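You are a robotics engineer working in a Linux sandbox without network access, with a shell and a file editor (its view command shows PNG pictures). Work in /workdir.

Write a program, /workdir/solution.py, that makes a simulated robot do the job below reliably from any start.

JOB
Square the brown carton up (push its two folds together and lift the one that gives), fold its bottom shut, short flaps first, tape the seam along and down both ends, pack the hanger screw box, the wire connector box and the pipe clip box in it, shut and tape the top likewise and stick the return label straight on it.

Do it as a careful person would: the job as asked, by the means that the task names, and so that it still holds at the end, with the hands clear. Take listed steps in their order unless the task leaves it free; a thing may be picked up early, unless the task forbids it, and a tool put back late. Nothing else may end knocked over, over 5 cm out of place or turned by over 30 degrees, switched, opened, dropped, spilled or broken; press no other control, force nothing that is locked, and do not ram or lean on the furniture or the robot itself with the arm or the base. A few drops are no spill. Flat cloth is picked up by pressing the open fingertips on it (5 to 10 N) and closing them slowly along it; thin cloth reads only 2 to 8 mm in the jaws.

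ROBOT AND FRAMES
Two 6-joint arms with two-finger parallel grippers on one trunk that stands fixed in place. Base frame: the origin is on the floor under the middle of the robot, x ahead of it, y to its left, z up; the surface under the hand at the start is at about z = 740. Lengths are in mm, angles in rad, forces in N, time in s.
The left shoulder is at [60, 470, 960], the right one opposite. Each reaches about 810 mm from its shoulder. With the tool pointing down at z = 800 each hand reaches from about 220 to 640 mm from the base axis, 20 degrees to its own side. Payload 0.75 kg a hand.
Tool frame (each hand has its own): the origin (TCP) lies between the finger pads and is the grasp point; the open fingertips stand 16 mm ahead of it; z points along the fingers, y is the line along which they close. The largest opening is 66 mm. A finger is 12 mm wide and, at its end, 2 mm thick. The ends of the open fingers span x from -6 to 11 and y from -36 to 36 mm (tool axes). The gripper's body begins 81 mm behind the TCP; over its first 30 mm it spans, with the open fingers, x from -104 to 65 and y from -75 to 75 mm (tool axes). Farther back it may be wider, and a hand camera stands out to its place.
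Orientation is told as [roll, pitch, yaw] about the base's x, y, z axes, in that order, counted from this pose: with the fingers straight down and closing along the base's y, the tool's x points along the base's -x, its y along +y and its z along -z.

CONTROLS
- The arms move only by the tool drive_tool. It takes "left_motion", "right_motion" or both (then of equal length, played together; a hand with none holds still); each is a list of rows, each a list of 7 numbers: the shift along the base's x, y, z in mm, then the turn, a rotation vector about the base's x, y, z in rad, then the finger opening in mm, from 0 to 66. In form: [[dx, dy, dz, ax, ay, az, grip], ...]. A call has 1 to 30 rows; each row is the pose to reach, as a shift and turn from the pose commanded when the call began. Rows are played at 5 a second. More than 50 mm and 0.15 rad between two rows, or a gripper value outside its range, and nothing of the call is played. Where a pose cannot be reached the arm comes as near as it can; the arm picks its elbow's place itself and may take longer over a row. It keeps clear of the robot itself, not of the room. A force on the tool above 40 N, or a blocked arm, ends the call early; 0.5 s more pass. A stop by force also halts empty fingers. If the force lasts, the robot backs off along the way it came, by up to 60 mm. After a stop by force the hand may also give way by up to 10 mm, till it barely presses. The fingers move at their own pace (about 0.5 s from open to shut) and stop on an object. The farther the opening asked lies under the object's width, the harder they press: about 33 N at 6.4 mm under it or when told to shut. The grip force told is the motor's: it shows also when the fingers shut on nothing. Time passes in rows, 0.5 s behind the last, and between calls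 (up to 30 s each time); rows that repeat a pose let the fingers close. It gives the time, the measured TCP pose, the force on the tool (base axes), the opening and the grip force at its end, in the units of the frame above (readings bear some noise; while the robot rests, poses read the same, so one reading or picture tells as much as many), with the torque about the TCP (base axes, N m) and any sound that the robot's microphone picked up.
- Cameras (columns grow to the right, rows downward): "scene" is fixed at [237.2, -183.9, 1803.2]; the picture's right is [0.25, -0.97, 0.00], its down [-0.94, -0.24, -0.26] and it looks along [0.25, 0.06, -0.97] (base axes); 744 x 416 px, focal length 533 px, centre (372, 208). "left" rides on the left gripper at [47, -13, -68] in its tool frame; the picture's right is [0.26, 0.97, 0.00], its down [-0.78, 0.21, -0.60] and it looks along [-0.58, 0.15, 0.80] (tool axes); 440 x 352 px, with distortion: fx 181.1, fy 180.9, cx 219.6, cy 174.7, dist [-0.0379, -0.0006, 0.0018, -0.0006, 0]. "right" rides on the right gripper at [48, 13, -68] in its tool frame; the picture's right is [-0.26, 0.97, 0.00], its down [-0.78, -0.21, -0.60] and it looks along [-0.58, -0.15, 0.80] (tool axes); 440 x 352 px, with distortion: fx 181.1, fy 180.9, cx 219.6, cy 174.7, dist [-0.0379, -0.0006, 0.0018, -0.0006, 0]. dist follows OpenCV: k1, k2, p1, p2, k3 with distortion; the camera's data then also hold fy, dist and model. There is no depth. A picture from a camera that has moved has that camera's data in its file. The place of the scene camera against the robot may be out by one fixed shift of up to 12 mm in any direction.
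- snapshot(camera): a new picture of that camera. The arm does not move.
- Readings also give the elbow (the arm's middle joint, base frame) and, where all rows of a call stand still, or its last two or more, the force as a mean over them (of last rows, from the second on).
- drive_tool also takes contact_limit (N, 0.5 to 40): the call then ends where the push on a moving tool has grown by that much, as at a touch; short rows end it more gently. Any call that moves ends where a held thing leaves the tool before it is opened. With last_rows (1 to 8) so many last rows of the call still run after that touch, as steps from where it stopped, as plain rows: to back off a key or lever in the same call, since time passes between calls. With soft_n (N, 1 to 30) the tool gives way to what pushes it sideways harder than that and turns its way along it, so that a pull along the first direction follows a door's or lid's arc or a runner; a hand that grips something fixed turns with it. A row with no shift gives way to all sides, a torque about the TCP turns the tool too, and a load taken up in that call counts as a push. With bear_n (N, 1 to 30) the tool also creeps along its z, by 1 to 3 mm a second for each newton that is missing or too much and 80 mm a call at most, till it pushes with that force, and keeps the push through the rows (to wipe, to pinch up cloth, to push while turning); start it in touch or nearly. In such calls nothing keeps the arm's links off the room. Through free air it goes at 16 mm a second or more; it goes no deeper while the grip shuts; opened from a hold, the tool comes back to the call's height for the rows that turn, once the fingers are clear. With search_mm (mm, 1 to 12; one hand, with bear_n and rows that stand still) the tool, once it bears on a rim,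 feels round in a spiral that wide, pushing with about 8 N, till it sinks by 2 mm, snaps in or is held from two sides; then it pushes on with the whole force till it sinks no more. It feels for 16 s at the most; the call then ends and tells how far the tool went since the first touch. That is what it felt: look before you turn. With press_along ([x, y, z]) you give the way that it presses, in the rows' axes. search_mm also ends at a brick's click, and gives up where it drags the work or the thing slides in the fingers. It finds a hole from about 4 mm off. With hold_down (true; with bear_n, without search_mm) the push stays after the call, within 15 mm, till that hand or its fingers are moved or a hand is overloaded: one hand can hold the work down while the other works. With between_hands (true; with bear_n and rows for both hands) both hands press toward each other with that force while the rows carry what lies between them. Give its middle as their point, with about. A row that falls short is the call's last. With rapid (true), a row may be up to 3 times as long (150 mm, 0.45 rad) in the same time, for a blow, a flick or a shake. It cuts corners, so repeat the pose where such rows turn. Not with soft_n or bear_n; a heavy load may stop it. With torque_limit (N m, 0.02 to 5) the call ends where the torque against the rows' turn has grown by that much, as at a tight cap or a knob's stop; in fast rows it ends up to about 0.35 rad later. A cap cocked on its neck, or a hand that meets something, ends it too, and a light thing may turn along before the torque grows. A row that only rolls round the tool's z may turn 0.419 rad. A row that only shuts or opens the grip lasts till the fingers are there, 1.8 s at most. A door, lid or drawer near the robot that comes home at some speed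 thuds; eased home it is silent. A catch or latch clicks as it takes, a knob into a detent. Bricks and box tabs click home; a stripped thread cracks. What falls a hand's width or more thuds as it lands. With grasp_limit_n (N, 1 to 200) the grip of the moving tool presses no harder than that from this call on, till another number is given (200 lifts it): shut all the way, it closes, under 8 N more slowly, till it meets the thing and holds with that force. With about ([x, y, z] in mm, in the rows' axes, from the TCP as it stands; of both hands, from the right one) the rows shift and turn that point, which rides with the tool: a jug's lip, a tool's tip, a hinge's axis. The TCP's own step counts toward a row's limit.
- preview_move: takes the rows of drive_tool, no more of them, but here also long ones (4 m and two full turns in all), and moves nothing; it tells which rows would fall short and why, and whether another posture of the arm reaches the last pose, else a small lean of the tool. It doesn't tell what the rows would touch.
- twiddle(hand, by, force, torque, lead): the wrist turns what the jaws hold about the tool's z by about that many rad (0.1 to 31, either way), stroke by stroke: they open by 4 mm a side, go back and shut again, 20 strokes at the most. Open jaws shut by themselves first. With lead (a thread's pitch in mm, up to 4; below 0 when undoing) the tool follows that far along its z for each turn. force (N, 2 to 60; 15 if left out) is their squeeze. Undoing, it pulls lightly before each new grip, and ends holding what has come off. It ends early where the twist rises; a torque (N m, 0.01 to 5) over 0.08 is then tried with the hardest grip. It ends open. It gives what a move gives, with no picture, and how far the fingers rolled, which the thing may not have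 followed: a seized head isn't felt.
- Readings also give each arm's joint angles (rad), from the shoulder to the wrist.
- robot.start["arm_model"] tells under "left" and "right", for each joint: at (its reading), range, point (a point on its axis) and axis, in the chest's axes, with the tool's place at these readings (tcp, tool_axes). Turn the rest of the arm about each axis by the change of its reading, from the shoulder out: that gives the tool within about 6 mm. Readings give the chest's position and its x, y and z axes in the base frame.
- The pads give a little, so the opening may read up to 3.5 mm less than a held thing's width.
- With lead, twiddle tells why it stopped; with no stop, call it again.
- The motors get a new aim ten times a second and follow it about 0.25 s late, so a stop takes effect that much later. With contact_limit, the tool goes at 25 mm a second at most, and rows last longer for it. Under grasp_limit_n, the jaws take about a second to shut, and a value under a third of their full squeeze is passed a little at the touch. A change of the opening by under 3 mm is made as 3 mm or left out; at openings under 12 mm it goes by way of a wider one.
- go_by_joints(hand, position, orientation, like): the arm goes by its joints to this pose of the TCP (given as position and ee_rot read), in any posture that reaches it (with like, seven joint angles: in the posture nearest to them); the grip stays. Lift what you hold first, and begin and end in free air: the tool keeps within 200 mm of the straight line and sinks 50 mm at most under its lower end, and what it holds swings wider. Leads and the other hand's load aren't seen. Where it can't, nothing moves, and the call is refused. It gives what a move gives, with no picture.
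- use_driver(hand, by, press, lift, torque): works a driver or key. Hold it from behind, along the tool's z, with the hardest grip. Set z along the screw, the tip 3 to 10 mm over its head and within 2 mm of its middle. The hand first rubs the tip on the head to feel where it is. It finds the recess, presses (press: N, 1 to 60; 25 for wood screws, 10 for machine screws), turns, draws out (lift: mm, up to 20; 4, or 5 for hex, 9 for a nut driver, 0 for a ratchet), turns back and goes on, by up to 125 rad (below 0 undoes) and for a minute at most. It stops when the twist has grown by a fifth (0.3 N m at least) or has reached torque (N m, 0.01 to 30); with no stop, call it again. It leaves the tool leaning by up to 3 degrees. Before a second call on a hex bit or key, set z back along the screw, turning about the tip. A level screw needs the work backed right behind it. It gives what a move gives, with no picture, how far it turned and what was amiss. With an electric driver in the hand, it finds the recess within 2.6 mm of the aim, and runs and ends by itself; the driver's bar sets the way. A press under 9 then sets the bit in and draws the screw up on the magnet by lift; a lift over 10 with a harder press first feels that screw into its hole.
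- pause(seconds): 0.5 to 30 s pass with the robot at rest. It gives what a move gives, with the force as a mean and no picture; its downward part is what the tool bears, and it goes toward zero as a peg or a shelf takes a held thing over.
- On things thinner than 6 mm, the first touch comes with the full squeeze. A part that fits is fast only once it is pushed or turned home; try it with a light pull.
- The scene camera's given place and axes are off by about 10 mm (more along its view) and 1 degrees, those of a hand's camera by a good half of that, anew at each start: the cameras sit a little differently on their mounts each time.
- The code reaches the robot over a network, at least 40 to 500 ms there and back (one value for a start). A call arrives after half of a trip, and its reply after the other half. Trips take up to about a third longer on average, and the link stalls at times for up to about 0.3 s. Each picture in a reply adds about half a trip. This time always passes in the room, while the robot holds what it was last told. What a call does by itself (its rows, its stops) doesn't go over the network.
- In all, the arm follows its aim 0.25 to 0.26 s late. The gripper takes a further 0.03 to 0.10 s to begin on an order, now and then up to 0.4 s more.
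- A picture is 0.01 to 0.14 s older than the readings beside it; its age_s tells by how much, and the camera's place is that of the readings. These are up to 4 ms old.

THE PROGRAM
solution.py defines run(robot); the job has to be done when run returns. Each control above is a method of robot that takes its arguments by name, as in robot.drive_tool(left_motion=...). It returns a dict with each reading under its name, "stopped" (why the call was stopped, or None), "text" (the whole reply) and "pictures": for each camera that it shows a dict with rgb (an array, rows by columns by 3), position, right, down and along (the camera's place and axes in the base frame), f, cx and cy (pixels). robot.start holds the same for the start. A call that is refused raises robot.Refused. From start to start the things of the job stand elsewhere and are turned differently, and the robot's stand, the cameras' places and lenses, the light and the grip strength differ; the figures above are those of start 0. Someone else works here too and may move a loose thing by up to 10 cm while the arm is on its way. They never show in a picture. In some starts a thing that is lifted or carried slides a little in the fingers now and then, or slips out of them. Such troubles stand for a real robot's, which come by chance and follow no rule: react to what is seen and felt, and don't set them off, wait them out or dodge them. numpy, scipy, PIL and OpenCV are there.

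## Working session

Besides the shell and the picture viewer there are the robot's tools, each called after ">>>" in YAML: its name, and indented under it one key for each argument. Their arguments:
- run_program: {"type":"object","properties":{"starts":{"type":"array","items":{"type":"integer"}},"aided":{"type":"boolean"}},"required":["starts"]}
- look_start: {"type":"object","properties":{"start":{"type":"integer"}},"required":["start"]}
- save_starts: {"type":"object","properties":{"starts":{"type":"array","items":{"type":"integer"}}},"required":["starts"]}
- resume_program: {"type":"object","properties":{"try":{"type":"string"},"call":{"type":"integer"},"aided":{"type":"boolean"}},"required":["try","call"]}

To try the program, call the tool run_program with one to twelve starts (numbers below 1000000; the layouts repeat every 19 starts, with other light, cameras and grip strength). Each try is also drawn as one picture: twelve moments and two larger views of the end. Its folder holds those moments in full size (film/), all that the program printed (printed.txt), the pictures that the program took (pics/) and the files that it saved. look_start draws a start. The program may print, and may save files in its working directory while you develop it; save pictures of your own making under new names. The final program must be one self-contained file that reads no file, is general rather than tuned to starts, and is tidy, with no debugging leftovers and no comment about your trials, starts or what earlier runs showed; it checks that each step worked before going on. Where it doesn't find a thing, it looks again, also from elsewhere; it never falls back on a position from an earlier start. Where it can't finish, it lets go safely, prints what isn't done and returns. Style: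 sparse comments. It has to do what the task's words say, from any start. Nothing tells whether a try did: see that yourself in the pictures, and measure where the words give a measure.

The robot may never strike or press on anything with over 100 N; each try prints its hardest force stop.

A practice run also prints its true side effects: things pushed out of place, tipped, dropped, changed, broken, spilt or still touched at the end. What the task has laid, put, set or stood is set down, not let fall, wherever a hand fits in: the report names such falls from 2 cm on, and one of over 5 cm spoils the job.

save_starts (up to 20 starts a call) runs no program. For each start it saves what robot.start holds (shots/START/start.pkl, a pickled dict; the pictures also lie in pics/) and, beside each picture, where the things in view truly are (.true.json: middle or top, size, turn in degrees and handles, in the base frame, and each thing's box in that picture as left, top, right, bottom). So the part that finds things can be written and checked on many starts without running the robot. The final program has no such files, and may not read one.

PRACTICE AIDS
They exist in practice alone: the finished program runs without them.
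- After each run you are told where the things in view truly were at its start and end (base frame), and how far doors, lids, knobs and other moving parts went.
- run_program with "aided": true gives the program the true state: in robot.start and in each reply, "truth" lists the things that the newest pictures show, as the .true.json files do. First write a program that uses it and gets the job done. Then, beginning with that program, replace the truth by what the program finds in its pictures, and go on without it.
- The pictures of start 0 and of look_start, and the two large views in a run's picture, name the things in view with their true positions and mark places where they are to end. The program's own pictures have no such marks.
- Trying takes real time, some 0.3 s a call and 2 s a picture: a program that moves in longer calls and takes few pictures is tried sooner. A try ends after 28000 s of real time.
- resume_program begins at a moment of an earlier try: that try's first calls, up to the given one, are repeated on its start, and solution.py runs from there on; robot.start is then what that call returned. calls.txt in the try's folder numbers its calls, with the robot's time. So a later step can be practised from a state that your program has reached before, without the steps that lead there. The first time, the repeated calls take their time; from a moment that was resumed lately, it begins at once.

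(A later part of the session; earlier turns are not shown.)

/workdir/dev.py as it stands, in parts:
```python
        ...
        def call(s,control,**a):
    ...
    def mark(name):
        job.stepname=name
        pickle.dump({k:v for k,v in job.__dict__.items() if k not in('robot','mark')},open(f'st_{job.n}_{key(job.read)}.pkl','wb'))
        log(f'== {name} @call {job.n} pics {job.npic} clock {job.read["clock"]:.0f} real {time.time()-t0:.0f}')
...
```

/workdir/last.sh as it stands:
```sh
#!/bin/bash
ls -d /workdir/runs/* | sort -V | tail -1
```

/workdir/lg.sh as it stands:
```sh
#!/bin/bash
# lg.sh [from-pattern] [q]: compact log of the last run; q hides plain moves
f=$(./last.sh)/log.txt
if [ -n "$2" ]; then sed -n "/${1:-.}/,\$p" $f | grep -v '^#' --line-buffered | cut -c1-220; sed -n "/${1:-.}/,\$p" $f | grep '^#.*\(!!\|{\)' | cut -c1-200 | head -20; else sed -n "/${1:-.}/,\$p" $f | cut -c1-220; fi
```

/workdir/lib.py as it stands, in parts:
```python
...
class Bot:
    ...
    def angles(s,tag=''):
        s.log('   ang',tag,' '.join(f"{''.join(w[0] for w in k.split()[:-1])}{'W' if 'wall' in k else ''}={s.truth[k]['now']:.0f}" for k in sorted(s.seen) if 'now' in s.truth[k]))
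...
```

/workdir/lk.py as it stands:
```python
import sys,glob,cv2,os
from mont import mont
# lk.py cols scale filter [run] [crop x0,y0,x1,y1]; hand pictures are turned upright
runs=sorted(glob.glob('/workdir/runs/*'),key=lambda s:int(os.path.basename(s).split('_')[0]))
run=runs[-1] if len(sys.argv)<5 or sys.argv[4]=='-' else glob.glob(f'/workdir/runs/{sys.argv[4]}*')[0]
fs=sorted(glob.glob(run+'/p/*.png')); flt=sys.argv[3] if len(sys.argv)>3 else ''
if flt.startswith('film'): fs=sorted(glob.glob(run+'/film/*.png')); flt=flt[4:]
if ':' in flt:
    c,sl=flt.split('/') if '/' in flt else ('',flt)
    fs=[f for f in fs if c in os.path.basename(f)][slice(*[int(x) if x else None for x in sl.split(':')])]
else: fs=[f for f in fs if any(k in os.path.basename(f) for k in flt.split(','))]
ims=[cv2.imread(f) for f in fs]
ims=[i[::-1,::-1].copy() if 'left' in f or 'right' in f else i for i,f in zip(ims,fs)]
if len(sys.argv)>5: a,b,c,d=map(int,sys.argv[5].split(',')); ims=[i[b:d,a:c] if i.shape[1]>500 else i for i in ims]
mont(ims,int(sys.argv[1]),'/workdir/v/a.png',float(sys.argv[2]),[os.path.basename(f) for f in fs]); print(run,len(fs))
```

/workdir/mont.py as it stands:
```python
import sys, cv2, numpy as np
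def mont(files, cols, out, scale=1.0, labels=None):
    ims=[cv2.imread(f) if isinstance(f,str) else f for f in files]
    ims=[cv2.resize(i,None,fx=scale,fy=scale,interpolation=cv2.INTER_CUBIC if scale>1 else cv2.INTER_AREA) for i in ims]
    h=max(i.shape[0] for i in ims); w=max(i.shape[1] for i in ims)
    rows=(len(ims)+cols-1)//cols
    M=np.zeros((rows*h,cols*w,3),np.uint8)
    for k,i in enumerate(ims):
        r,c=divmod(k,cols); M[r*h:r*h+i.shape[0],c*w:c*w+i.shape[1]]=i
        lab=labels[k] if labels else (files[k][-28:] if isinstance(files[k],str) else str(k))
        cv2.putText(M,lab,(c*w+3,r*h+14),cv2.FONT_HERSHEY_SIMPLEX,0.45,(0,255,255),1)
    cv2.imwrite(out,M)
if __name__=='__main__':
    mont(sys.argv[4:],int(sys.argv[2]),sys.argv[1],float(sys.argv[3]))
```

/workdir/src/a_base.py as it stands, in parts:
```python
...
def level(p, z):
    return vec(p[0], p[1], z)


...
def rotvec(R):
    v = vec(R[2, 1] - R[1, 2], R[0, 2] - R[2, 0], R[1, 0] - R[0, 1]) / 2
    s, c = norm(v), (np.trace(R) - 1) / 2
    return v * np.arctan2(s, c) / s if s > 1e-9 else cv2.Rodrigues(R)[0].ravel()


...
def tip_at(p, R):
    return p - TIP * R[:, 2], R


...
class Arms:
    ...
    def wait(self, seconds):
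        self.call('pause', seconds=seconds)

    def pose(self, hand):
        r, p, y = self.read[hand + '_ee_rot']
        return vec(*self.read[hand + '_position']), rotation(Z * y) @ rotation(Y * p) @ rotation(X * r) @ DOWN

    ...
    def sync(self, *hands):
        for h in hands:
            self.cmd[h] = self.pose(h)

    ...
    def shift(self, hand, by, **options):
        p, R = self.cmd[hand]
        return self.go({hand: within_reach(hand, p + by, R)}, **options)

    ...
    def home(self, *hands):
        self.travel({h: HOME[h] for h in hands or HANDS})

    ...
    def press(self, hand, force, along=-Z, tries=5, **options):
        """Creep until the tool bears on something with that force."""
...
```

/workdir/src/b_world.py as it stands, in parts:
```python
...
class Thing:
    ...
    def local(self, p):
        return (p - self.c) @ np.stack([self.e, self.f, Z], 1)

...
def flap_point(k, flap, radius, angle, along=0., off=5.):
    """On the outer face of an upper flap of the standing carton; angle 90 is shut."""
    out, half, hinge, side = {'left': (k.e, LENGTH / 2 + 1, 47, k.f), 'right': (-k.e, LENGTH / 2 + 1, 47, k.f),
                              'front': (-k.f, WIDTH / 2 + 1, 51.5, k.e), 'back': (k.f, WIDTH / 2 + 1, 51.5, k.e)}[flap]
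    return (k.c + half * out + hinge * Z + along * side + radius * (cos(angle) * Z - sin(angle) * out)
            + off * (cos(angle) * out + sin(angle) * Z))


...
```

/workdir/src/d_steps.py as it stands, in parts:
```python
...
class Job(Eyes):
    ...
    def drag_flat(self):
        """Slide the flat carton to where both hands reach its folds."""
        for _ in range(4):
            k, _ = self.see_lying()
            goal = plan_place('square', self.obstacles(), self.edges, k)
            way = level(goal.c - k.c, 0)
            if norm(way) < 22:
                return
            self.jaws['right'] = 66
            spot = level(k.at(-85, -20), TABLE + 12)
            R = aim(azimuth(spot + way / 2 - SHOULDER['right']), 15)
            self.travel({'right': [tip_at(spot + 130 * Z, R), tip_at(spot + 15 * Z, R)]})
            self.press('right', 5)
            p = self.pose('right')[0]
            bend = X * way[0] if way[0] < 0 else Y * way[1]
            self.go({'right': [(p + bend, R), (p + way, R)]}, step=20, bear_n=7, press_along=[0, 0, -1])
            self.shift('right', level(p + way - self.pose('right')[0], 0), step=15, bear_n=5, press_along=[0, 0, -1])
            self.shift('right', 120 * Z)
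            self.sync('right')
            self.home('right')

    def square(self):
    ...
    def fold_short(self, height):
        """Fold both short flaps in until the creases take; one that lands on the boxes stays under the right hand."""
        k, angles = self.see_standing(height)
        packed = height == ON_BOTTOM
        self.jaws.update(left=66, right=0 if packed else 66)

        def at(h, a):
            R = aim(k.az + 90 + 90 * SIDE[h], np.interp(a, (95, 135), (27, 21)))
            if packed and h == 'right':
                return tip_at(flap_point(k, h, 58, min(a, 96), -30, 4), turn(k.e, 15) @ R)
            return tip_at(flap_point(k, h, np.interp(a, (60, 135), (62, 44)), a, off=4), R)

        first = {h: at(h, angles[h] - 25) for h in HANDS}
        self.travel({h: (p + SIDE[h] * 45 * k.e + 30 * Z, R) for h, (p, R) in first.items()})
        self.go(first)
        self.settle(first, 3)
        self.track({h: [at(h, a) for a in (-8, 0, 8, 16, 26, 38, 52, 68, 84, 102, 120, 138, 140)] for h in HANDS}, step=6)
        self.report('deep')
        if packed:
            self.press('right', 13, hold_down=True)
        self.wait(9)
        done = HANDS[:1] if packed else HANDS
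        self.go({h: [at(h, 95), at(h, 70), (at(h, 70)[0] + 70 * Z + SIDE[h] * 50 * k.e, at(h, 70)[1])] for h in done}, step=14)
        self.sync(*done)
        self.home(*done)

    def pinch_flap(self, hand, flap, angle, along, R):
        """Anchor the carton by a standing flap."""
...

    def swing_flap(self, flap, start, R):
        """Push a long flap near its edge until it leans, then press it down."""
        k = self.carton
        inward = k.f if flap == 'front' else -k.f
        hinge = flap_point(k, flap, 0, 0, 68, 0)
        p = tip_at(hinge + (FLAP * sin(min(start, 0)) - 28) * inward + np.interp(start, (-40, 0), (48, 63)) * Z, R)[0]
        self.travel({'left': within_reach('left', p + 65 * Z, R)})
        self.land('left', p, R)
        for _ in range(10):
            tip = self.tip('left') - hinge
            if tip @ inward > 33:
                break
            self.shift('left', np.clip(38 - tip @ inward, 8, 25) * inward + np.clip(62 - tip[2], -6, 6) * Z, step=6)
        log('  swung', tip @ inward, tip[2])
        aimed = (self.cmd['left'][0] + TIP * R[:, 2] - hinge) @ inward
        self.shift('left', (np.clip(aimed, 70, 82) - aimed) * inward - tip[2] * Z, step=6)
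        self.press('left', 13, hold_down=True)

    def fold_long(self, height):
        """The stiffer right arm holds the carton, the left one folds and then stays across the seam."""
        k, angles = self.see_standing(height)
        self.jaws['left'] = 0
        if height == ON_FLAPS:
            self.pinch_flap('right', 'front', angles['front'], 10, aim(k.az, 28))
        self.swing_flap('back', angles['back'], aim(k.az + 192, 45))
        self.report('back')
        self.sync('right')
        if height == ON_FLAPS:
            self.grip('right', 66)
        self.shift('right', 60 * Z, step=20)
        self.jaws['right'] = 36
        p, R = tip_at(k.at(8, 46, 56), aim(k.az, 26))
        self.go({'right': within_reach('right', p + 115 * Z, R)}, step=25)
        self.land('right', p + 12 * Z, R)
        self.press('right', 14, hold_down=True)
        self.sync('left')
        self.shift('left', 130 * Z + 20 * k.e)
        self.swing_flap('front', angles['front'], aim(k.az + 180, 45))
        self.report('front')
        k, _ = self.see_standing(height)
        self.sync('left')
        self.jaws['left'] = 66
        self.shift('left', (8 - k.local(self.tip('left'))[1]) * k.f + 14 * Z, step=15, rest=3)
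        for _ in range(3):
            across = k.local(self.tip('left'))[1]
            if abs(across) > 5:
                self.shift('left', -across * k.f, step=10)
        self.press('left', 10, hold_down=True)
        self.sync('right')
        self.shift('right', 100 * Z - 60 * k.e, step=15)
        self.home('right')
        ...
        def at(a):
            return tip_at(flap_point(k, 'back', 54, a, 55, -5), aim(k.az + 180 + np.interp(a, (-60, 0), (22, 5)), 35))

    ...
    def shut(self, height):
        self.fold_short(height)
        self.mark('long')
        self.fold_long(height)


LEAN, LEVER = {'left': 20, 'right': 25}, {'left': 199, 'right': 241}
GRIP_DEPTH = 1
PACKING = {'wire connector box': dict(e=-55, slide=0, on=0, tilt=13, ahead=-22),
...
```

```bash
cd /workdir && ./lg.sh 'hanger' | cut -c1-190 | head -90; python lk.py 3 0.9 scene - 150,20,560,340
```

```text
== hanger screw box @call 381 pics 80 clock 621 real 80
  standing (415,-4,795) 98.0 {'left': 1.2, 'right': 0.4} 748.0 []
#383 L(397,330,844) lag(0,0,-10) F(2,-1,4) g66
#384 L(397,329,834) lag(0,1,-10) F(2,-1,4) g66
#386 L(395,332,808) lag(-1,0,-11) F(2,-1,4) g66
#387 L(394,332,778) lag(-0,0,-10) F(2,-2,4) g66 cont18
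#388 L(394,334,777) lag(0,-2,-8) F(-2,1,6) g55
#389 L(389,335,837) lag(5,-3,2) F(1,-1,1) g20 !!stopped in row 4 (left hand): the held thing left the tool; the comman
#390 L(390,335,837) lag(-0,0,0) F(3,-2,0) g66
#391 L(399,330,838) lag(-5,1,-4) F(1,-1,4) g66
#392 L(394,332,833) lag(-4,1,-3) F(2,-0,4) g66
#394 L(388,332,807) lag(-4,1,-3) F(2,-1,4) g66
#395 L(386,332,779) lag(-2,2,-3) F(1,-1,4) g66 cont18
#396 L(386,334,779) lag(-3,-0,-3) F(-3,2,6) g55
#397 L(378,336,835) lag(5,-3,11) F(1,-0,-12) g54
#398 L(420,5,984) lag(1,-0,11) F(-15,17,-9) g54
#399 L(434,-11,900) lag(1,-0,6) F(2,-1,1) g54
   at [ -9.4  18.2 104.7] [ -9.5  18.  100. ]
#400 L(429,-9,878) lag(-1,-4,20) F(13,-13,-4) g54
   at [-6.5 13.5 82.6] [-9.5 11.  97. ]
#401 L(418,-34,884) lag(2,-2,13) F(-15,19,-6) g54
   at [-29.9  -1.   89.5] [-32.   4.  82.]
#402 L(424,-36,844) lag(1,-1,8) F(1,-1,-0) g54
   at [-33.1   4.5  49.3] [-32.   4.  44.]
#403 L(427,-36,830) lag(-2,-2,1) F(3,-2,6) g54
#405 L(427,-36,831) lag(-2,-2,1) F(-11,13,-1) g66
#406 L(421,3,970) lag(-0,2,25) F(2,-3,-6) g66
#407 L(297,469,1091) lag(-7,1,-1) F(6,0,4) g66
  standing (415,-4,795) 98.0 {'left': 1.2, 'right': 0.4} 748.0 []
hanger screw box [-50.3   6.1  12. ] 98.0
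wire connector box [-74.7   6.7 -28. ] -84.0
pipe clip box [  9.2   6.3 -31. ] 96.0
== shut @call 408 pics 85 clock 663 real 133
  standing (415,-4,795) 98.0 {'left': 1.2, 'right': 0.4} 748.0 []
#410 L(386,199,942) lag(0,-3,-1) F(-2,3,2) g66 R(405,-210,925) lag(12,4,12) F(-10,-6,1) g0
#411 L(389,153,910) lag(4,-2,2) F(-6,4,0) g66 R(400,-167,894) lag(11,5,13) F(-10,-6,1) g0
#412 L(395,152,911) lag(2,-2,3) F(-8,6,1) g66 R(410,-159,904) lag(12,2,16) F(-8,-4,-0) g0
#413 L(395,151,911) lag(0,-2,3) F(-3,3,1) g66 R(412,-162,905) lag(10,2,18) F(-7,-3,-2) g0
#414 L(395,139,914) lag(0,-3,3) F(-8,6,-1) g66 R(400,-149,902) lag(8,2,11) F(-2,-1,3) g0
#415 L(396,131,914) lag(-1,-5,4) F(-8,7,-1) g66 R(400,-145,900) lag(9,4,14) F(-12,-7,0) g0
#416 L(397,122,914) lag(-2,-6,4) F(-8,9,0) g66 R(398,-138,899) lag(10,5,14) F(-9,-6,1) g0
#417 L(400,116,913) lag(-6,-10,4) F(-8,11,-0) g66 R(401,-134,898) lag(7,9,15) F(-10,-9,0) g0
#418 L(402,104,910) lag(-9,-11,3) F(-8,11,1) g66 R(403,-129,895) lag(0,16,15) F(-10,-12,2) g0
#419 L(403,94,905) lag(-11,-14,3) F(-7,12,2) g66 R(400,-118,890) lag(-6,22,14) F(-8,-14,3) g0
#420 L(400,77,896) lag(-10,-12,2) F(-6,11,3) g66 R(396,-102,881) lag(-9,22,13) F(-6,-13,4) g0
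#421 L(401,69,882) lag(-9,-10,0) F(-5,10,4) g66 R(387,-87,871) lag(-4,18,11) F(-7,-11,6) g0
#422 L(402,63,869) lag(-7,-4,-3) F(0,2,7) g66 R(384,-78,856) lag(3,10,10) F(-5,-8,7) g0
#423 L(402,64,856) lag(-4,2,-6) F(2,-3,6) g66 R(385,-75,852) lag(10,2,2) F(-12,-11,13) g0
#424 L(402,71,843) lag(-1,7,-7) F(1,-1,7) g66 R(386,-73,851) lag(17,-6,3) F(-14,-9,12) g0
#425 L(403,83,834) lag(1,8,-7) F(0,-2,5) g66 R(386,-73,851) lag(25,-14,3) F(-15,-5,10) g0
#426 L(405,86,832) lag(1,9,-6) F(-0,-3,6) g66 R(387,-73,851) lag(32,-20,3) F(-13,-3,10) g0
   deep ? 98.0 {'left': 134.9, 'right': 97.3, 'back': -14.9, 'front': -1.1} 748.0 [92.1]
#428 R(388,-73,851) lag(31,-20,3) F(-10,-0,16) g0 bear13
#430 L(400,116,940) lag(-2,2,10) F(9,-8,-2) g66
#431 L(295,470,1102) lag(-5,0,-12) F(7,0,4) g66
== long @call 431 pics 87 clock 704 real 207
  standing (415,-4,795) 98.0 {'left': 92.5, 'right': 97.5, 'back': -14.9, 'front': -1.1} 748.0 [92.1]
#433 L(533,94,984) lag(3,-1,-4) F(-11,6,-1) g0
#434 L(535,92,962) lag(1,1,-11) F(1,-0,4) g0
#435 L(540,95,919) lag(-3,-2,-15) F(3,-1,8) g0
#436 L(542,96,918) lag(-8,-4,-18) F(8,-2,10) g0
#437 L(519,92,921) lag(-10,-5,-20) F(9,-4,11) g0
#438 L(500,92,920) lag(-16,-7,-21) F(16,-8,8) g0
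#439 L(484,97,920) lag(-25,-16,-21) F(18,-6,7) g0
#440 L(466,100,919) lag(-32,-23,-21) F(18,-3,9) g0
#441 L(448,100,918) lag(-35,-25,-20) F(17,0,8) g0
  swung 34.9 61.0
#442 L(435,87,874) lag(-22,-13,-36) F(-7,17,27) g0
#443 L(435,88,873) lag(-22,-13,-35) F(1,7,16) g0 bear13
   back ? 98.0 {'left': 92.3, 'right': 97.5, 'back': 20.5, 'front': -1.1} 748.0 [92.1]
#445 R(407,-98,881) lag(-8,14,30) F(-0,1,-6) g0
#446 R(468,-13,961) lag(-11,14,19) F(-18,-15,-4) g36
#447 R(477,-9,938) lag(-17,12,-25) F(6,-1,33) g38
#448 R(480,-8,941) lag(-36,24,-89) F(-10,-10,-3) g36 !!stopped in row 3 (right hand): the force on the tool passed its limit 
#449 R(467,0,884) lag(-7,3,-7) F(10,8,6) g36
#450 R(469,4,867) lag(-8,-1,10) F(2,0,15) g36 bear14
#451 R(469,5,867) lag(-9,-1,-0) F(4,0,16) g36 bear14
#452 L(435,111,990) lag(1,0,14) F(2,-1,-6) g0
#453 L(291,54,982) lag(-1,5,3) F(7,-8,-1) g0
#454 L(290,55,963) lag(-0,3,-6) F(2,-1,4) g0
#455 L(290,58,921) lag(-1,3,-7) F(1,-1,3) g0
#456 L(312,66,914) lag(2,-1,-1) F(-7,6,1) g0
#457 L(336,68,920) lag(3,0,-1) F(-7,7,0) g0
#458 L(356,71,919) lag(3,-0,-1) F(-7,6,2) g0
  swung 38.0 61.6
#459 L(363,55,914) lag(25,20,-57) F(3,-3,0) g0 !!stopped in row 9 (left hand): the force on the tool passed its limit a
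#460 L(363,52,914) lag(-0,4,-0) F(-3,4,13) g0 bear13
   front ? 98.0 {'left': 83.8, 'right': 88.4, 'back': 26.3, 'front': -1.1} 748.0 [92.1]
  standing (415,-4,795) 98.0 {'left': 83.8, 'right': 88.4, 'back': 26.3, 'front': -1.1} 748.0 [92.1]
#463 L(401,54,916) lag(14,5,11) F(-12,5,5) g65
/workdir/runs/085_start5 15
```

View /workdir/v/a.png

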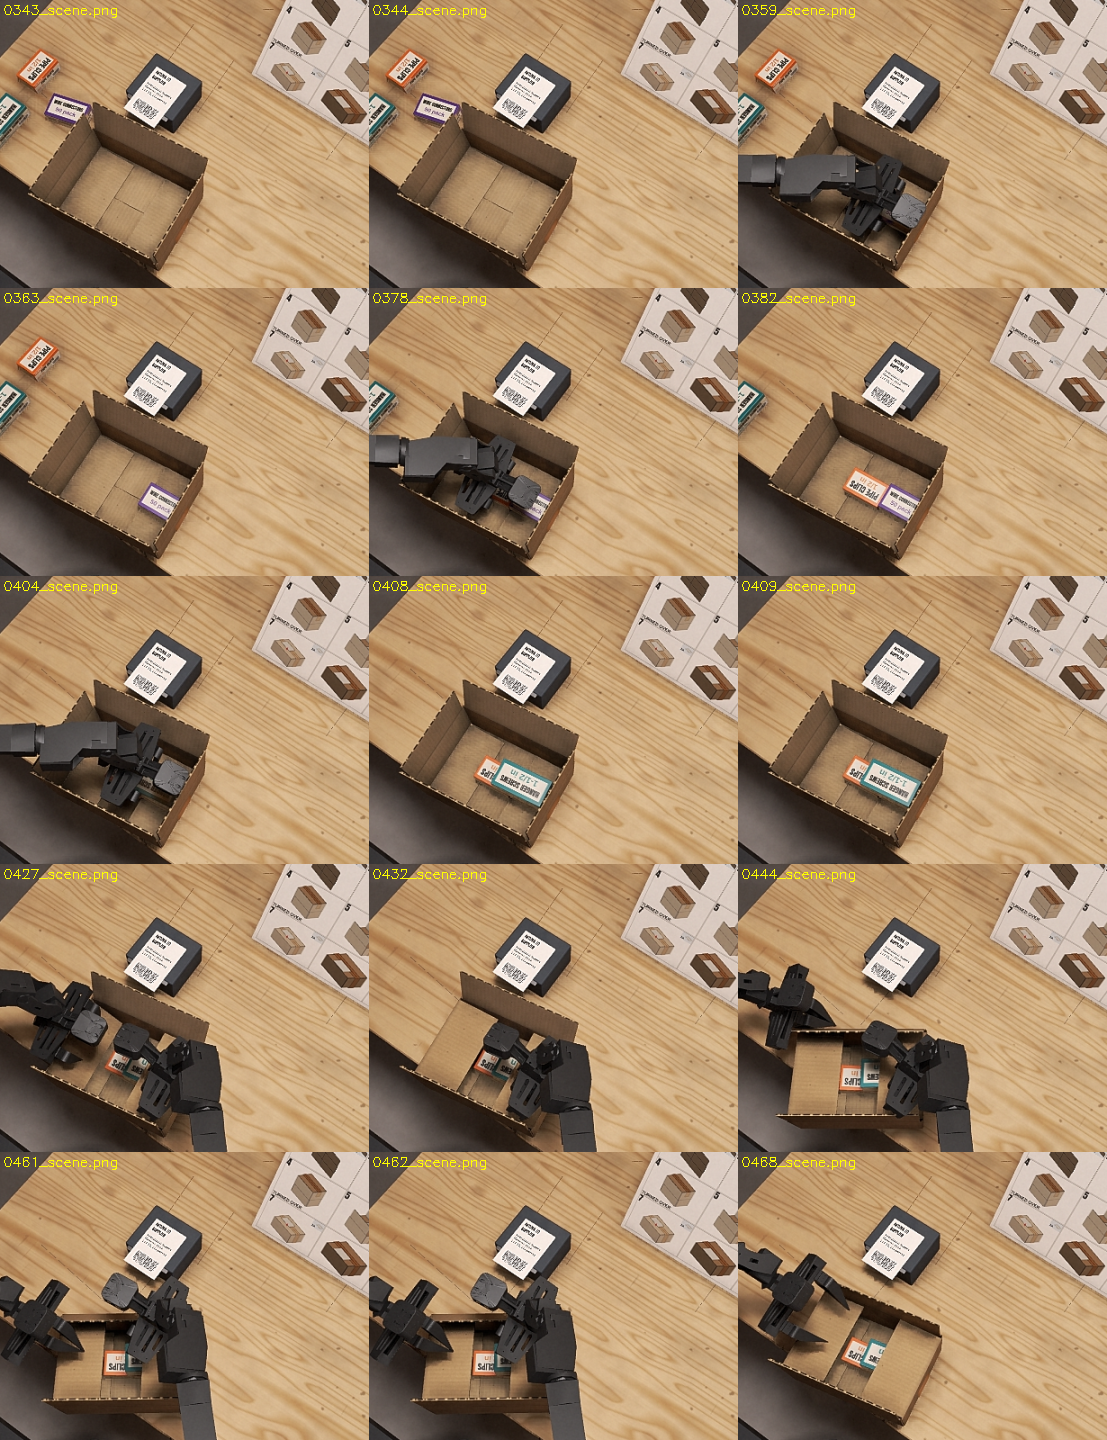

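```bash
cd /workdir && python - <<'E'
s=open('src/d_steps.py').read()
s=s.replace("flap_point(k, h, 58, min(a, 96), -30, 4)","flap_point(k, h, np.interp(a, (40, 96), (60, 68)), min(a, 96), -30, 4)")
s=s.replace("""            self.press('right', 13, hold_down=True)
        self.wait(9)""","""            self.sync('right')
            self.press('right', 18, hold_down=True)
        self.wait(9)""")
s=s.replace("def swing_flap(self, flap, start, R):","def swing_flap(self, flap, start, along, R):").replace("hinge = flap_point(k, flap, 0, 0, 68, 0)","hinge = flap_point(k, flap, 0, 0, along, 0)")
s=s.replace("""        self.jaws['left'] = 0
        if height == ON_FLAPS:
            self.pinch_flap('right', 'front', angles['front'], 10, aim(k.az, 28))
        self.swing_flap('back', angles['back'], aim""","""        self.jaws['left'] = 0
        anchor = 8 if height == ON_FLAPS else -52
        if height == ON_FLAPS:
            self.pinch_flap('right', 'front', angles['front'], anchor, aim(k.az, 28))
        self.swing_flap('back', angles['back'], anchor + 60, aim""")
s=s.replace("p, R = tip_at(k.at(8, 46, 56), aim(k.az, 26))","p, R = tip_at(k.at(anchor, 46, 56), aim(k.az, 26))")
s=s.replace("self.swing_flap('front', angles['front'], aim","self.swing_flap('front', angles['front'], anchor + 60, aim")
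s=s.replace("self.shift('left', (8 - k.local(self.tip('left'))[1]) * k.f + 14 * Z, step=15, rest=3)","self.shift('left', level(k.at(68, 8) - self.tip('left'), 14), step=15, rest=3)")
s=s.replace("GRIP_DEPTH = 1","GRIP_DEPTH = 6")
open('src/d_steps.py','w').write(s)
E
grep -n '66[23]\.[0-9] s' runs/085_start5/calls.txt; ls runs/085_start5/st_*
cat > cfg.py <<'E'
exec(open('/workdir/aided.py').read())
def main(job):
    job.mark('shut'); job.shut(ON_BOTTOM)
E
```

```text
404:404 662.6 s drive_tool
405:405 662.7 s snapshot
406:406 662.9 s snapshot
runs/085_start5/st_343_559.0_294_286.pkl
runs/085_start5/st_362_589.5_294_283.pkl
runs/085_start5/st_381_621.3_294_282.pkl
runs/085_start5/st_408_662.6_297_282.pkl
runs/085_start5/st_431_704.1_295_388.pkl
runs/085_start5/st_468_763.9_416_273.pkl
```

>>> resume_program:
  try: "085_start5"
  call: 404
  aided: true

```text
start 5: the program ran to its end; ended at 769 s after 61 calls; force stops 3, the hardest at 40 N; side effects: rt carton left top is still touched; picture: runs/086_start5/film.png
truly, at the start (base frame, mm): hanger screw box middle [398.0, 162.0, 760.0], turned 84.0 degrees; brown carton inside top [475.0, -165.0, 828.0], turned -90.0 degrees; wire connector box middle [503.0, 227.0, 760.0], turned -74.0 degrees; pipe clip box middle [512.0, 92.0, 758.0], turned 139.0 degrees; return label middle [620.0, 80.0, 815.0], turned -90.0 degrees; brown carton left bottom flap middle [430.0, -130.0, 749.0], turned to 0.0 degrees (shut 90.0, open 0.0); brown carton front bottom flap middle [426.0, -165.0, 742.0], turned to 0.0 degrees (shut 90.0, open 0.0); brown carton left wall middle [520.0, -130.0, 749.0], turned to 2.0 degrees (shut 90.0, open 0.0); brown carton back bottom flap middle [426.0, -335.0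, 752.0], turned to 0.0 degrees (shut 90.0, open 0.0); brown carton back wall middle [520.0, -335.0, 752.0], turned to 178.0 degrees (shut 90.0, open 0.0); brown carton left top flap middle [610.0, -130.0, 749.0], turned to 0.0 degrees (shut 90.0, open 0.0); brown carton front top flap middle [614.0, -165.0, 742.0], turned to 0.0 degrees (shut 90.0, open 0.0); label feeder middle [646.0, 80.0, 777.0], turned -90.0 degrees; brown carton back top flap middle [614.0, -335.0, 752.0], turned to 0.0 degrees (shut 90.0, open 0.0)
truly, at the end (base frame, mm): brown carton middle [432.0, 73.0, 794.0], turned -79.0 degrees; hanger screw box middle [399.0, 334.0, 760.0], turned -179.0 degrees; brown carton inside top [348.0, 56.0, 748.0], turned -79.0 degrees; wire connector box middle [370.0, -16.0, 768.0], turned -81.0 degrees; pipe clip box middle [354.0, 66.0, 764.0], turned 99.0 degrees; return label middle [620.0, 80.0, 815.0], turned -90.0 degrees; brown carton left top flap middle [320.0, 191.0, 880.0], turned to -16.2 degrees (shut 90.0, open 0.0); brown carton left wall middle [323.0, 179.0, 792.0], turned to 92.1 degrees (shut 90.0, open 0.0); brown carton back top flap middle [258.0, 45.0, 885.0], turned to -1.1 degrees (shut 90.0, open 0.0); brown carton front top flap middle [436.0, 74.0, 888.0], turned to -7.1 degrees (shut 90.0, open 0.0); brown carton left bottom flap middle [330.0, 136.0, 745.0], turned to 89.8 degrees (shut 90.0, open 0.0); brown carton back wall middle [261.0, 46.0, 791.0], turned to 87.9 degrees (shut 90.0, open 0.0); brown carton back bottom flap middle [304.0, 54.0, 741.0], turned to 90.0 degrees (shut 90.0, open 0.0); brown carton front bottom flap middle [391.0, 64.0, 743.0], turned to 90.0 degrees (shut 90.0, open 0.0); brown carton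 right top flap middle [369.0, -61.0, 883.0], turned to -1.5 degrees (shut 90.0, open 0.0); brown carton right bottom flap middle [364.0, -18.0, 746.0], turned to 89.8 degrees (shut 90.0, open 0.0)
truly, parts that move: brown carton left bottom flap turns from 90 (shut) to 0 (open) degrees: 0 at the start, 0 to 89.9 on the way, 89.8 at the end; brown carton front bottom flap turns from 90 (shut) to 0 (open) degrees: 0 at the start, 0 to 90 on the way, 90 at the end; brown carton left wall turns from 90 (shut) to 0 (open) degrees: 2 at the start, 2 to 92.2 on the way, 92.1 at the end; brown carton back bottom flap turns from 90 (shut) to 0 (open) degrees: 0 at the start, 0 to 90.2 on the way, 90 at the end; brown carton back wall turns from 90 (shut) to 0 (open) degrees: 178 at the start, 87.8 to 178 on the way, 87.9 at the end; brown carton left top flap turns from 90 (shut) to 0 (open) degrees: 0 at the start, -17.6 to 38.7 on the way, -16.2 at the end; brown carton front top flap turns from 90 (shut) to 0 (open) degrees: 0 at the start, -19.1 to 3.1 on the way, -7.1 at the end; brown carton back top flap turns from 90 (shut) to 0 (open) degrees: 0 at the start, -1.1 to 0 on the way, -1.1 at the end
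```

```bash
cd /workdir && ./lg.sh 'deep' | cut -c1-170 | head -60; python lk.py 3 0.9 scene/-6: - 150,20,560,340
```

```text
   deep (403,48,795) 94.0 {'left': 24.7, 'right': 5.5, 'back': -14.8, 'front': -1.1} 748.0 [92.1]
#428 R(399,-73,852) lag(0,-1,0) F(-4,-14,20) g0 bear18
#430 L(407,119,963) lag(-9,-1,-12) F(10,-8,-2) g66
#431 L(294,471,1103) lag(-4,-1,-13) F(6,-0,3) g66
== long @call 431 pics 87 clock 706 real 82
  standing (403,52,795) 94.0 {'left': 18.4, 'right': 5.1, 'back': -14.8, 'front': -1.1} 748.0 [92.1]
#433 L(530,83,985) lag(5,-2,-5) F(-12,7,-2) g0
#434 L(533,81,963) lag(1,-1,-12) F(1,-0,5) g0
#435 L(540,82,927) lag(-4,-2,-24) F(4,-1,9) g0
#436 L(543,83,926) lag(-12,-5,-35) F(12,-4,16) g0
#437 L(526,82,932) lag(-19,-6,-46) F(14,-6,22) g0
#438 L(512,84,933) lag(-30,-9,-53) F(22,-9,25) g0
#439 L(502,92,933) lag(-45,-19,-60) F(26,-8,29) g0
#440 L(499,98,934) lag(-68,-27,-67) F(-6,5,-0) g0 !!stopped in row 3 (left hand): the force on the tool passed its limit a
#441 L(487,101,935) lag(-12,-4,-7) F(12,-4,4) g0
#442 L(469,102,935) lag(-20,-7,-13) F(11,-2,8) g0
#443 L(445,100,936) lag(-21,-6,-20) F(12,-3,10) g0
  swung 35.0 80.0
#444 L(451,98,937) lag(-37,-6,-101) F(2,-2,0) g0 !!stopped in row 9 (left hand): the force on the tool passed its limit a
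#445 L(461,102,939) lag(-10,-3,-2) F(-0,3,15) g0 bear13
   back (345,52,795) 106.0 {'left': 18.4, 'right': 1.5, 'back': -4.5, 'front': -1.1} 748.0 [92.1]
#447 R(392,-65,898) lag(1,2,14) F(0,1,-6) g0
#448 R(455,-5,981) lag(-2,1,-1) F(-17,-16,-5) g36
#449 R(456,-4,914) lag(-2,0,-1) F(6,5,3) g36
#450 R(454,4,902) lag(-4,-8,-26) F(10,8,19) g36
#451 R(455,8,904) lag(-6,-20,-53) F(-4,-3,-1) g36 !!stopped in row 3 (right hand): the force on the tool passed its limit 
#452 R(456,16,896) lag(-1,-8,8) F(6,6,17) g36 bear14
#453 R(456,16,897) lag(-1,-8,-0) F(6,7,18) g36 bear14
#454 L(459,118,1056) lag(1,3,12) F(0,-1,-5) g0
#455 L(289,61,986) lag(-3,2,-0) F(7,-9,-2) g0
#456 L(288,62,966) lag(-1,1,-9) F(1,-1,4) g0
#457 L(286,63,920) lag(-1,1,-9) F(1,-0,4) g0
#458 L(307,67,914) lag(3,-1,-3) F(-6,6,0) g0
#459 L(332,68,920) lag(3,-0,-3) F(-6,5,-0) g0
#460 L(353,69,919) lag(4,0,-3) F(-7,7,1) g0
  swung 37.5 61.3
#461 L(397,73,886) lag(-12,-2,-31) F(-15,16,28) g0
#462 L(397,74,886) lag(-11,-3,-31) F(-6,7,15) g0 bear13
   front (352,57,795) 103.0 {'left': 29.7, 'right': 2.4, 'back': -14.4, 'front': -1.1} 748.0 [92.1]
  standing (352,57,795) 103.0 {'left': 29.7, 'right': 2.4, 'back': -14.4, 'front': -1.1} 748.0 [92.1]
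#465 L(335,132,883) lag(8,4,17) F(9,-7,-2) g66
#466 L(337,129,883) lag(6,7,17) F(2,-0,11) g66 bear10
#467 R(467,-48,954) lag(3,5,43) F(0,1,-7) g36
#468 R(293,-475,1072) lag(-3,5,18) F(9,-0,3) g36
   straddled (348,56,795) 101.0 {'left': -16.2, 'right': -1.5, 'back': -7.1, 'front': -1.1} 748.0 [92.1]
[62.6 -1.7 76.2]
== end @call 469 pics 92 clock 769 real 212
/workdir/runs/086_start5 6
```

View /workdir/v/a.png

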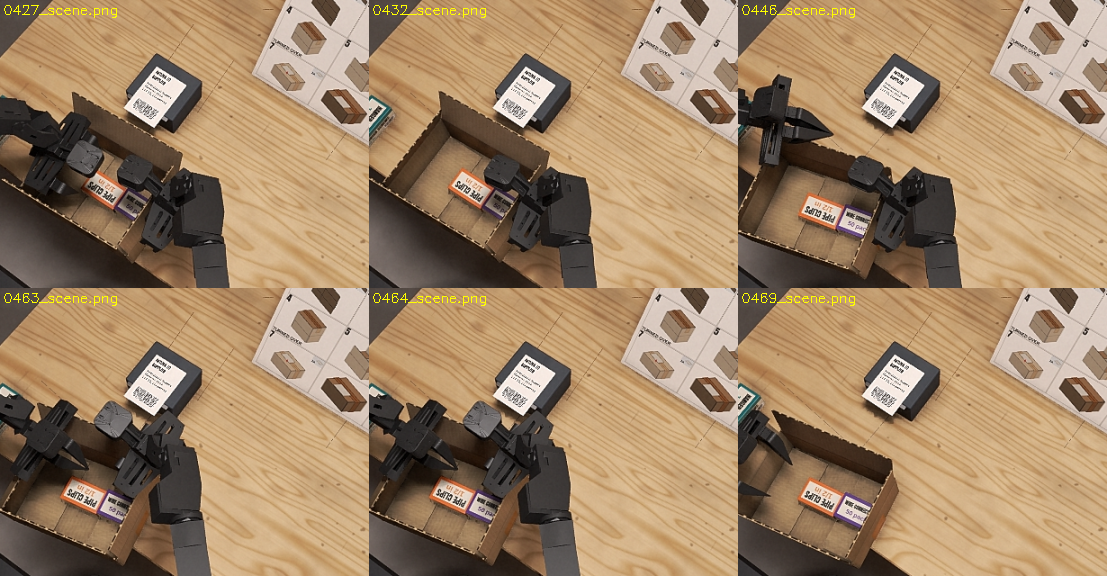

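```bash
cd /workdir && ./lg.sh | cut -c1-170 | head -22; python lk.py 2 1 scene/0:2 - 150,20,560,340; grep -n 'hanger' -A12 runs/085_start5/log.txt | head -5; grep -o 'keeps clear.*' runs/08[56]*/log.txt | head
```

```text
== shut @call 408 pics 85 clock 664 real 0
  standing (415,-4,795) 98.0 {'left': 1.2, 'right': 0.4} 748.0 []
#410 L(394,202,967) lag(-8,-6,-26) F(1,-2,4) g66 R(405,-211,928) lag(12,3,11) F(-9,-4,1) g0
#411 L(395,157,932) lag(-2,-6,-21) F(-8,6,1) g66 R(400,-168,896) lag(11,5,13) F(-10,-6,1) g0
#412 L(398,148,917) lag(-7,-2,-27) F(1,-0,3) g66 R(411,-160,907) lag(11,2,14) F(-10,-6,-1) g0
#413 L(394,152,910) lag(-8,-3,-25) F(2,-1,2) g66 R(413,-162,908) lag(8,1,15) F(-3,-2,1) g0
#414 L(400,140,938) lag(-5,-5,-20) F(-9,5,-1) g66 R(400,-149,904) lag(9,2,11) F(-4,-3,3) g0
#415 L(399,131,939) lag(-7,-8,-20) F(-9,7,-1) g66 R(400,-145,902) lag(10,4,13) F(-12,-7,-0) g0
#416 L(398,120,938) lag(-8,-9,-20) F(-9,8,0) g66 R(399,-139,901) lag(10,6,15) F(-10,-7,2) g0
#417 L(400,113,936) lag(-10,-11,-19) F(-8,10,-1) g66 R(401,-135,899) lag(7,11,15) F(-10,-9,1) g0
#418 L(401,103,934) lag(-11,-13,-20) F(-8,10,1) g66 R(403,-128,897) lag(-1,17,15) F(-10,-12,2) g0
#419 L(400,89,928) lag(-11,-12,-21) F(-7,10,1) g66 R(391,-108,890) lag(2,14,15) F(-9,-12,2) g0
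#420 L(397,73,917) lag(-6,-6,-19) F(-8,7,0) g66 R(384,-90,883) lag(10,7,14) F(-10,-8,1) g0
#421 L(402,69,902) lag(-5,-6,-20) F(-8,7,1) g66 R(390,-86,870) lag(10,7,14) F(-9,-9,2) g0
#422 L(406,66,890) lag(-7,-3,-24) F(1,-1,4) g66 R(391,-81,852) lag(9,10,15) F(-10,-10,2) g0
#423 L(408,65,884) lag(-9,2,-35) F(-5,4,6) g66 R(398,-78,852) lag(-0,11,1) F(-11,-16,16) g0
#424 L(408,78,863) lag(-9,-3,-27) F(-0,1,4) g66 R(399,-76,852) lag(-6,13,1) F(-8,-14,13) g0
#425 L(406,85,856) lag(-10,-1,-29) F(1,-1,6) g66 R(399,-75,852) lag(-11,17,1) F(-6,-13,14) g0
#426 L(404,88,853) lag(-8,-2,-27) F(2,-3,5) g66 R(399,-74,853) lag(-16,20,1) F(-6,-16,16) g0
   deep (403,48,795) 94.0 {'left': 24.7, 'right': 5.5, 'back': -14.8, 'front': -1.1} 748.0 [92.1]
#428 R(399,-73,852) lag(0,-1,0) F(-4,-14,20) g0 bear18
#430 L(407,119,963) lag(-9,-1,-12) F(10,-8,-2) g66
/workdir/runs/086_start5 2
48:== hanger screw box @call 381 pics 80 clock 621 real 80
49-  standing (415,-4,795) 98.0 {'left': 1.2, 'right': 0.4} 748.0 []
50-#383 L(397,330,844) lag(0,0,-10) F(2,-1,4) g66
51-#384 L(397,329,834) lag(0,1,-10) F(2,-1,4) g66
52-#386 L(395,332,808) lag(-1,0,-11) F(2,-1,4) g66
```

View /workdir/v/a.png

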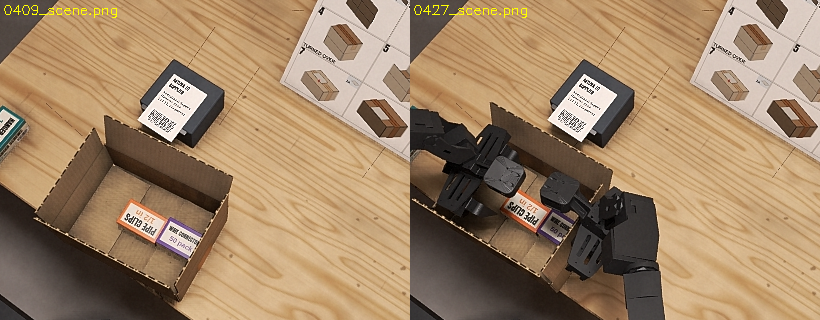

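```bash
cd /workdir && cat > cfg.py <<'E'
exec(open('/workdir/aided.py').read())
def main(job):
    job.home()
    log(job.read['text'])
    for h in HANDS:
        for rep in range(2):
            c=job.read['clock']; job.shift(h,vec(20,10,-30*(1-2*rep)))
            c=job.read['clock']
            r=job.call('go_by_joints',hand=h,position=list(map(float,HOME[h][0])),orientation=[0,0,0])
            log(h,job.pose(h)[0]-HOME[h][0],rotvec(job.pose(h)[1]@DOWN.T)*57,r['clock']-c,[k for k in r if not k.startswith(('left_','right_'))])
            job.cmd[h]=HOME[h]; job.shift(h,0*Z)
    job.go({'right':(vec(400,-500,760),DOWN)}); job.shift('right',-60*Z,contact_limit=10); log(job.read['stopped']); job.shift('right',0*Z); job.shift('right',60*Z); job.shift('right',-40*Z);job.press('right',15,hold_down=True); log({k:v for k,v in job.read.items() if not k.startswith(('left_','right_','text','pictures','truth'))});  job.shift('right',60*Z)
E
```

```text
(no output)
```

>>> run_program:
  starts: [0]

```text
start 0: the program ran to its end; ended at 35 s after 21 calls; force stops 1, the hardest at 42 N; side effects: none; picture: runs/087_start0/film.png
truly, at the start (base frame, mm): hanger screw box middle [381.0, 138.0, 760.0], turned -74.0 degrees; brown carton inside top [468.0, -283.0, 828.0], turned -90.0 degrees; wire connector box middle [427.0, -35.0, 760.0], turned -73.0 degrees; pipe clip box middle [330.0, -58.0, 758.0], turned -64.0 degrees; return label middle [630.0, -71.0, 815.0], turned -107.0 degrees; brown carton front bottom flap middle [419.0, -283.0, 742.0], turned to 0.0 degrees (shut 90.0, open 0.0); brown carton left bottom flap middle [423.0, -248.0, 749.0], turned to 0.0 degrees (shut 90.0, open 0.0); brown carton left wall middle [513.0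, -248.0, 749.0], turned to 2.0 degrees (shut 90.0, open 0.0); brown carton back bottom flap middle [419.0, -453.0, 752.0], turned to 0.0 degrees (shut 90.0, open 0.0); brown carton back wall middle [513.0, -453.0, 752.0], turned to 178.0 degrees (shut 90.0, open 0.0); brown carton left top flap middle [603.0, -248.0, 749.0], turned to 0.0 degrees (shut 90.0, open 0.0); brown carton front top flap middle [607.0, -283.0, 742.0], turned to 0.0 degrees (shut 90.0, open 0.0); brown carton back top flap middle [606.0, -453.0, 752.0], turned to 0.0 degrees (shut 90.0, open 0.0); label feeder middle [655.0, -78.0, 777.0], turned -107.0 degrees
truly, at the end (base frame, mm): hanger screw box middle [381.0, 138.0, 760.0], turned -74.0 degrees; brown carton inside top [469.0, -281.0, 828.0], turned -88.0 degrees; wire connector box middle [427.0, -35.0, 760.0], turned -73.0 degrees; pipe clip box middle [330.0, -58.0, 758.0], turned -64.0 degrees; return label middle [630.0, -71.0, 815.0], turned -107.0 degrees; brown carton back bottom flap middle [425.0, -453.0, 751.0], turned to 0.4 degrees (shut 90.0, open 0.0); brown carton back wall middle [519.0, -450.0, 752.0], turned to 178.0 degrees (shut 90.0, open 0.0); brown carton front bottom flap middle [420.0, -283.0, 742.0], turned to 0.1 degrees (shut 90.0, open 0.0); brown carton back top flap middle [612.0, -447.0, 752.0], turned to 0.0 degrees (shut 90.0, open 0.0); red tape gun middle [528.0, -695.0, 769.0], turned 9.0 degrees; brown carton left bottom flap middle [423.0, -248.0, 749.0], turned to -0.0 degrees (shut 90.0, open 0.0); brown carton left wall middle [513.0, -245.0, 749.0], turned to 2.0 degrees (shut 90.0, open 0.0); brown carton front top flap middle [607.0, -277.0, 742.0], turned to 0.0 degrees (shut 90.0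, open 0.0); brown carton left top flap middle [602.0, -242.0, 749.0], turned to -0.0 degrees (shut 90.0, open 0.0)
truly, parts that move: brown carton front bottom flap turns from 90 (shut) to 0 (open) degrees: 0 at the start, 0 to 0.1 on the way, 0.1 at the end; brown carton left bottom flap turns from 90 (shut) to 0 (open) degrees: 0 at the start, 0 to 0 on the way, -0 at the end; brown carton left wall turns from 90 (shut) to 0 (open) degrees: 2 at the start, 2 to 2 on the way, 2 at the end; brown carton back bottom flap turns from 90 (shut) to 0 (open) degrees: 0 at the start, 0 to 0.5 on the way, 0.4 at the end; brown carton back wall turns from 90 (shut) to 0 (open) degrees: 178 at the start, 178 to 178 on the way, 178 at the end; brown carton left top flap turns from 90 (shut) to 0 (open) degrees: 0 at the start, 0 to 0 on the way, -0 at the end; brown carton front top flap turns from 90 (shut) to 0 (open) degrees: 0 at the start, 0 to 0 on the way, 0 at the end; brown carton back top flap turns from 90 (shut) to 0 (open) degrees: 0 at the start, 0 to 0 on the way, 0 at the end
```

```bash
cd /workdir && cat $(./last.sh)/log.txt | cut -c1-420
```

```text
#1 L(291,470,1100) lag(-1,-0,-10) F(6,-0,6) g66 R(290,-471,1095) lag(-0,1,-5) F(4,0,2) g66
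clock: 3.8
left_position: [291.4, 470.4, 1099.5]
left_ee_rot: [-0.017, 0.007, 0.0]
left_ft_force: [6.2, -0.2, 5.6]
left_ft_torque: [0.11, 0.26, 0.0]
left_opening: 66.0
left_gripper_force: 0.0
left_joint angles: [-0.017, -0.408, 0.0, 1.845, 0.017, 1.712, -0.016]
left_elbow: [-5.0, 469.0, 1259.0]
right_position: [290.2, -471.3, 1094.6]
right_ee_rot: [0.004, -0.002, -0.002]
right_ft_force: [3.5, 0.5, 1.7]
right_ft_torque: [0.07, 0.09, 0.04]
right_opening: 66.0
right_gripper_force: 0.1
right_joint angles: [-0.009, -0.421, 0.0, 1.869, 0.003, 1.691, -0.007]
right_elbow: [-8.1, -469.1, 1257.9]
left joints allow a turn about the tool's z of: [2.967, -2.967]
right joints allow a turn about the tool's z of: [2.967, -2.967]
chest position: [0.0, 0.1, 960.0]
chest axes: [[1.0, 0.0, 0.0], [0.0, 1.0, 0.0], [0.0, 0.0, 1.0]]
#2 L(308,480,1071) lag(2,0,-11) F(1,-1,4) g66
left [ 0.1  0.3 -8.1] [-0.2  1.5 -0.1] 1.3 ['stopped', 'text', 'clock', 'chest position', 'chest axes', 'pictures']
#4 L(290,470,1082) lag(0,-0,8) F(1,1,-7) g66
#5 L(307,479,1115) lag(3,1,5) F(-6,-0,-6) g66
left [ 1.3  0.  -2.2] [-0.2  0.9  0. ] 1.3 ['stopped', 'text', 'clock', 'chest position', 'chest axes', 'pictures']
#7 L(291,470,1087) lag(-1,-0,3) F(7,1,6) g66
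#8 R(309,-462,1068) lag(1,2,-8) F(1,-1,4) g66
right [-0.4  1.4 -7.5] [ 0.1  1.4 -0.1] 1.3 ['stopped', 'text', 'clock', 'chest position', 'chest axes', 'pictures']
#10 R(290,-469,1083) lag(0,-1,7) F(1,0,-5) g66
#11 R(307,-462,1115) lag(3,2,5) F(-5,-0,-6) g66
right [ 1.   1.2 -2.5] [ 0.1  0.9 -0.1] 1.4 ['stopped', 'text', 'clock', 'chest position', 'chest axes', 'pictures']
#13 R(291,-469,1087) lag(-1,-1,3) F(6,1,5) g66
#14 R(397,-498,766) lag(3,-2,-6) F(-16,1,31) g66
#15 R(398,-498,767) lag(2,-2,-67) F(2,-1,5) g66 cont10 !!stopped in row 1 (right hand): the force on the tool passed its limit 
stopped in row 1 (right hand): the force on the tool passed its limit at 42 N (the readings are from after the stop); the commanded pose is now the measured one
#16 R(398,-498,767) lag(0,0,0) F(2,-2,4) g66
#17 R(395,-498,820) lag(3,0,7) F(0,-0,-6) g66
#18 R(402,-498,791) lag(-4,1,-4) F(1,-0,4) g66
#19 R(402,-499,767) lag(-4,1,20) F(-1,-0,11) g66 bear15
#20 R(402,-499,767) lag(-4,1,0) F(-3,-1,19) g66 bear15
{'stopped': None, 'clock': 33.5, "right joints allow a turn about the tool's z of": [3.142, -2.967], 'chest position': [-0.1, 0.1, 960.0], 'chest axes': [[1.0, 0.0, 0.0003], [0.0, 1.0, -0.0003], [-0.0003, 0.0003, 1.0]], 'stops so far': '1, the hardest at 42 N'}
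#21 R(395,-498,813) lag(3,0,14) F(-1,-0,-7) g66
== end @call 21 pics 0 clock 35 real 37
```

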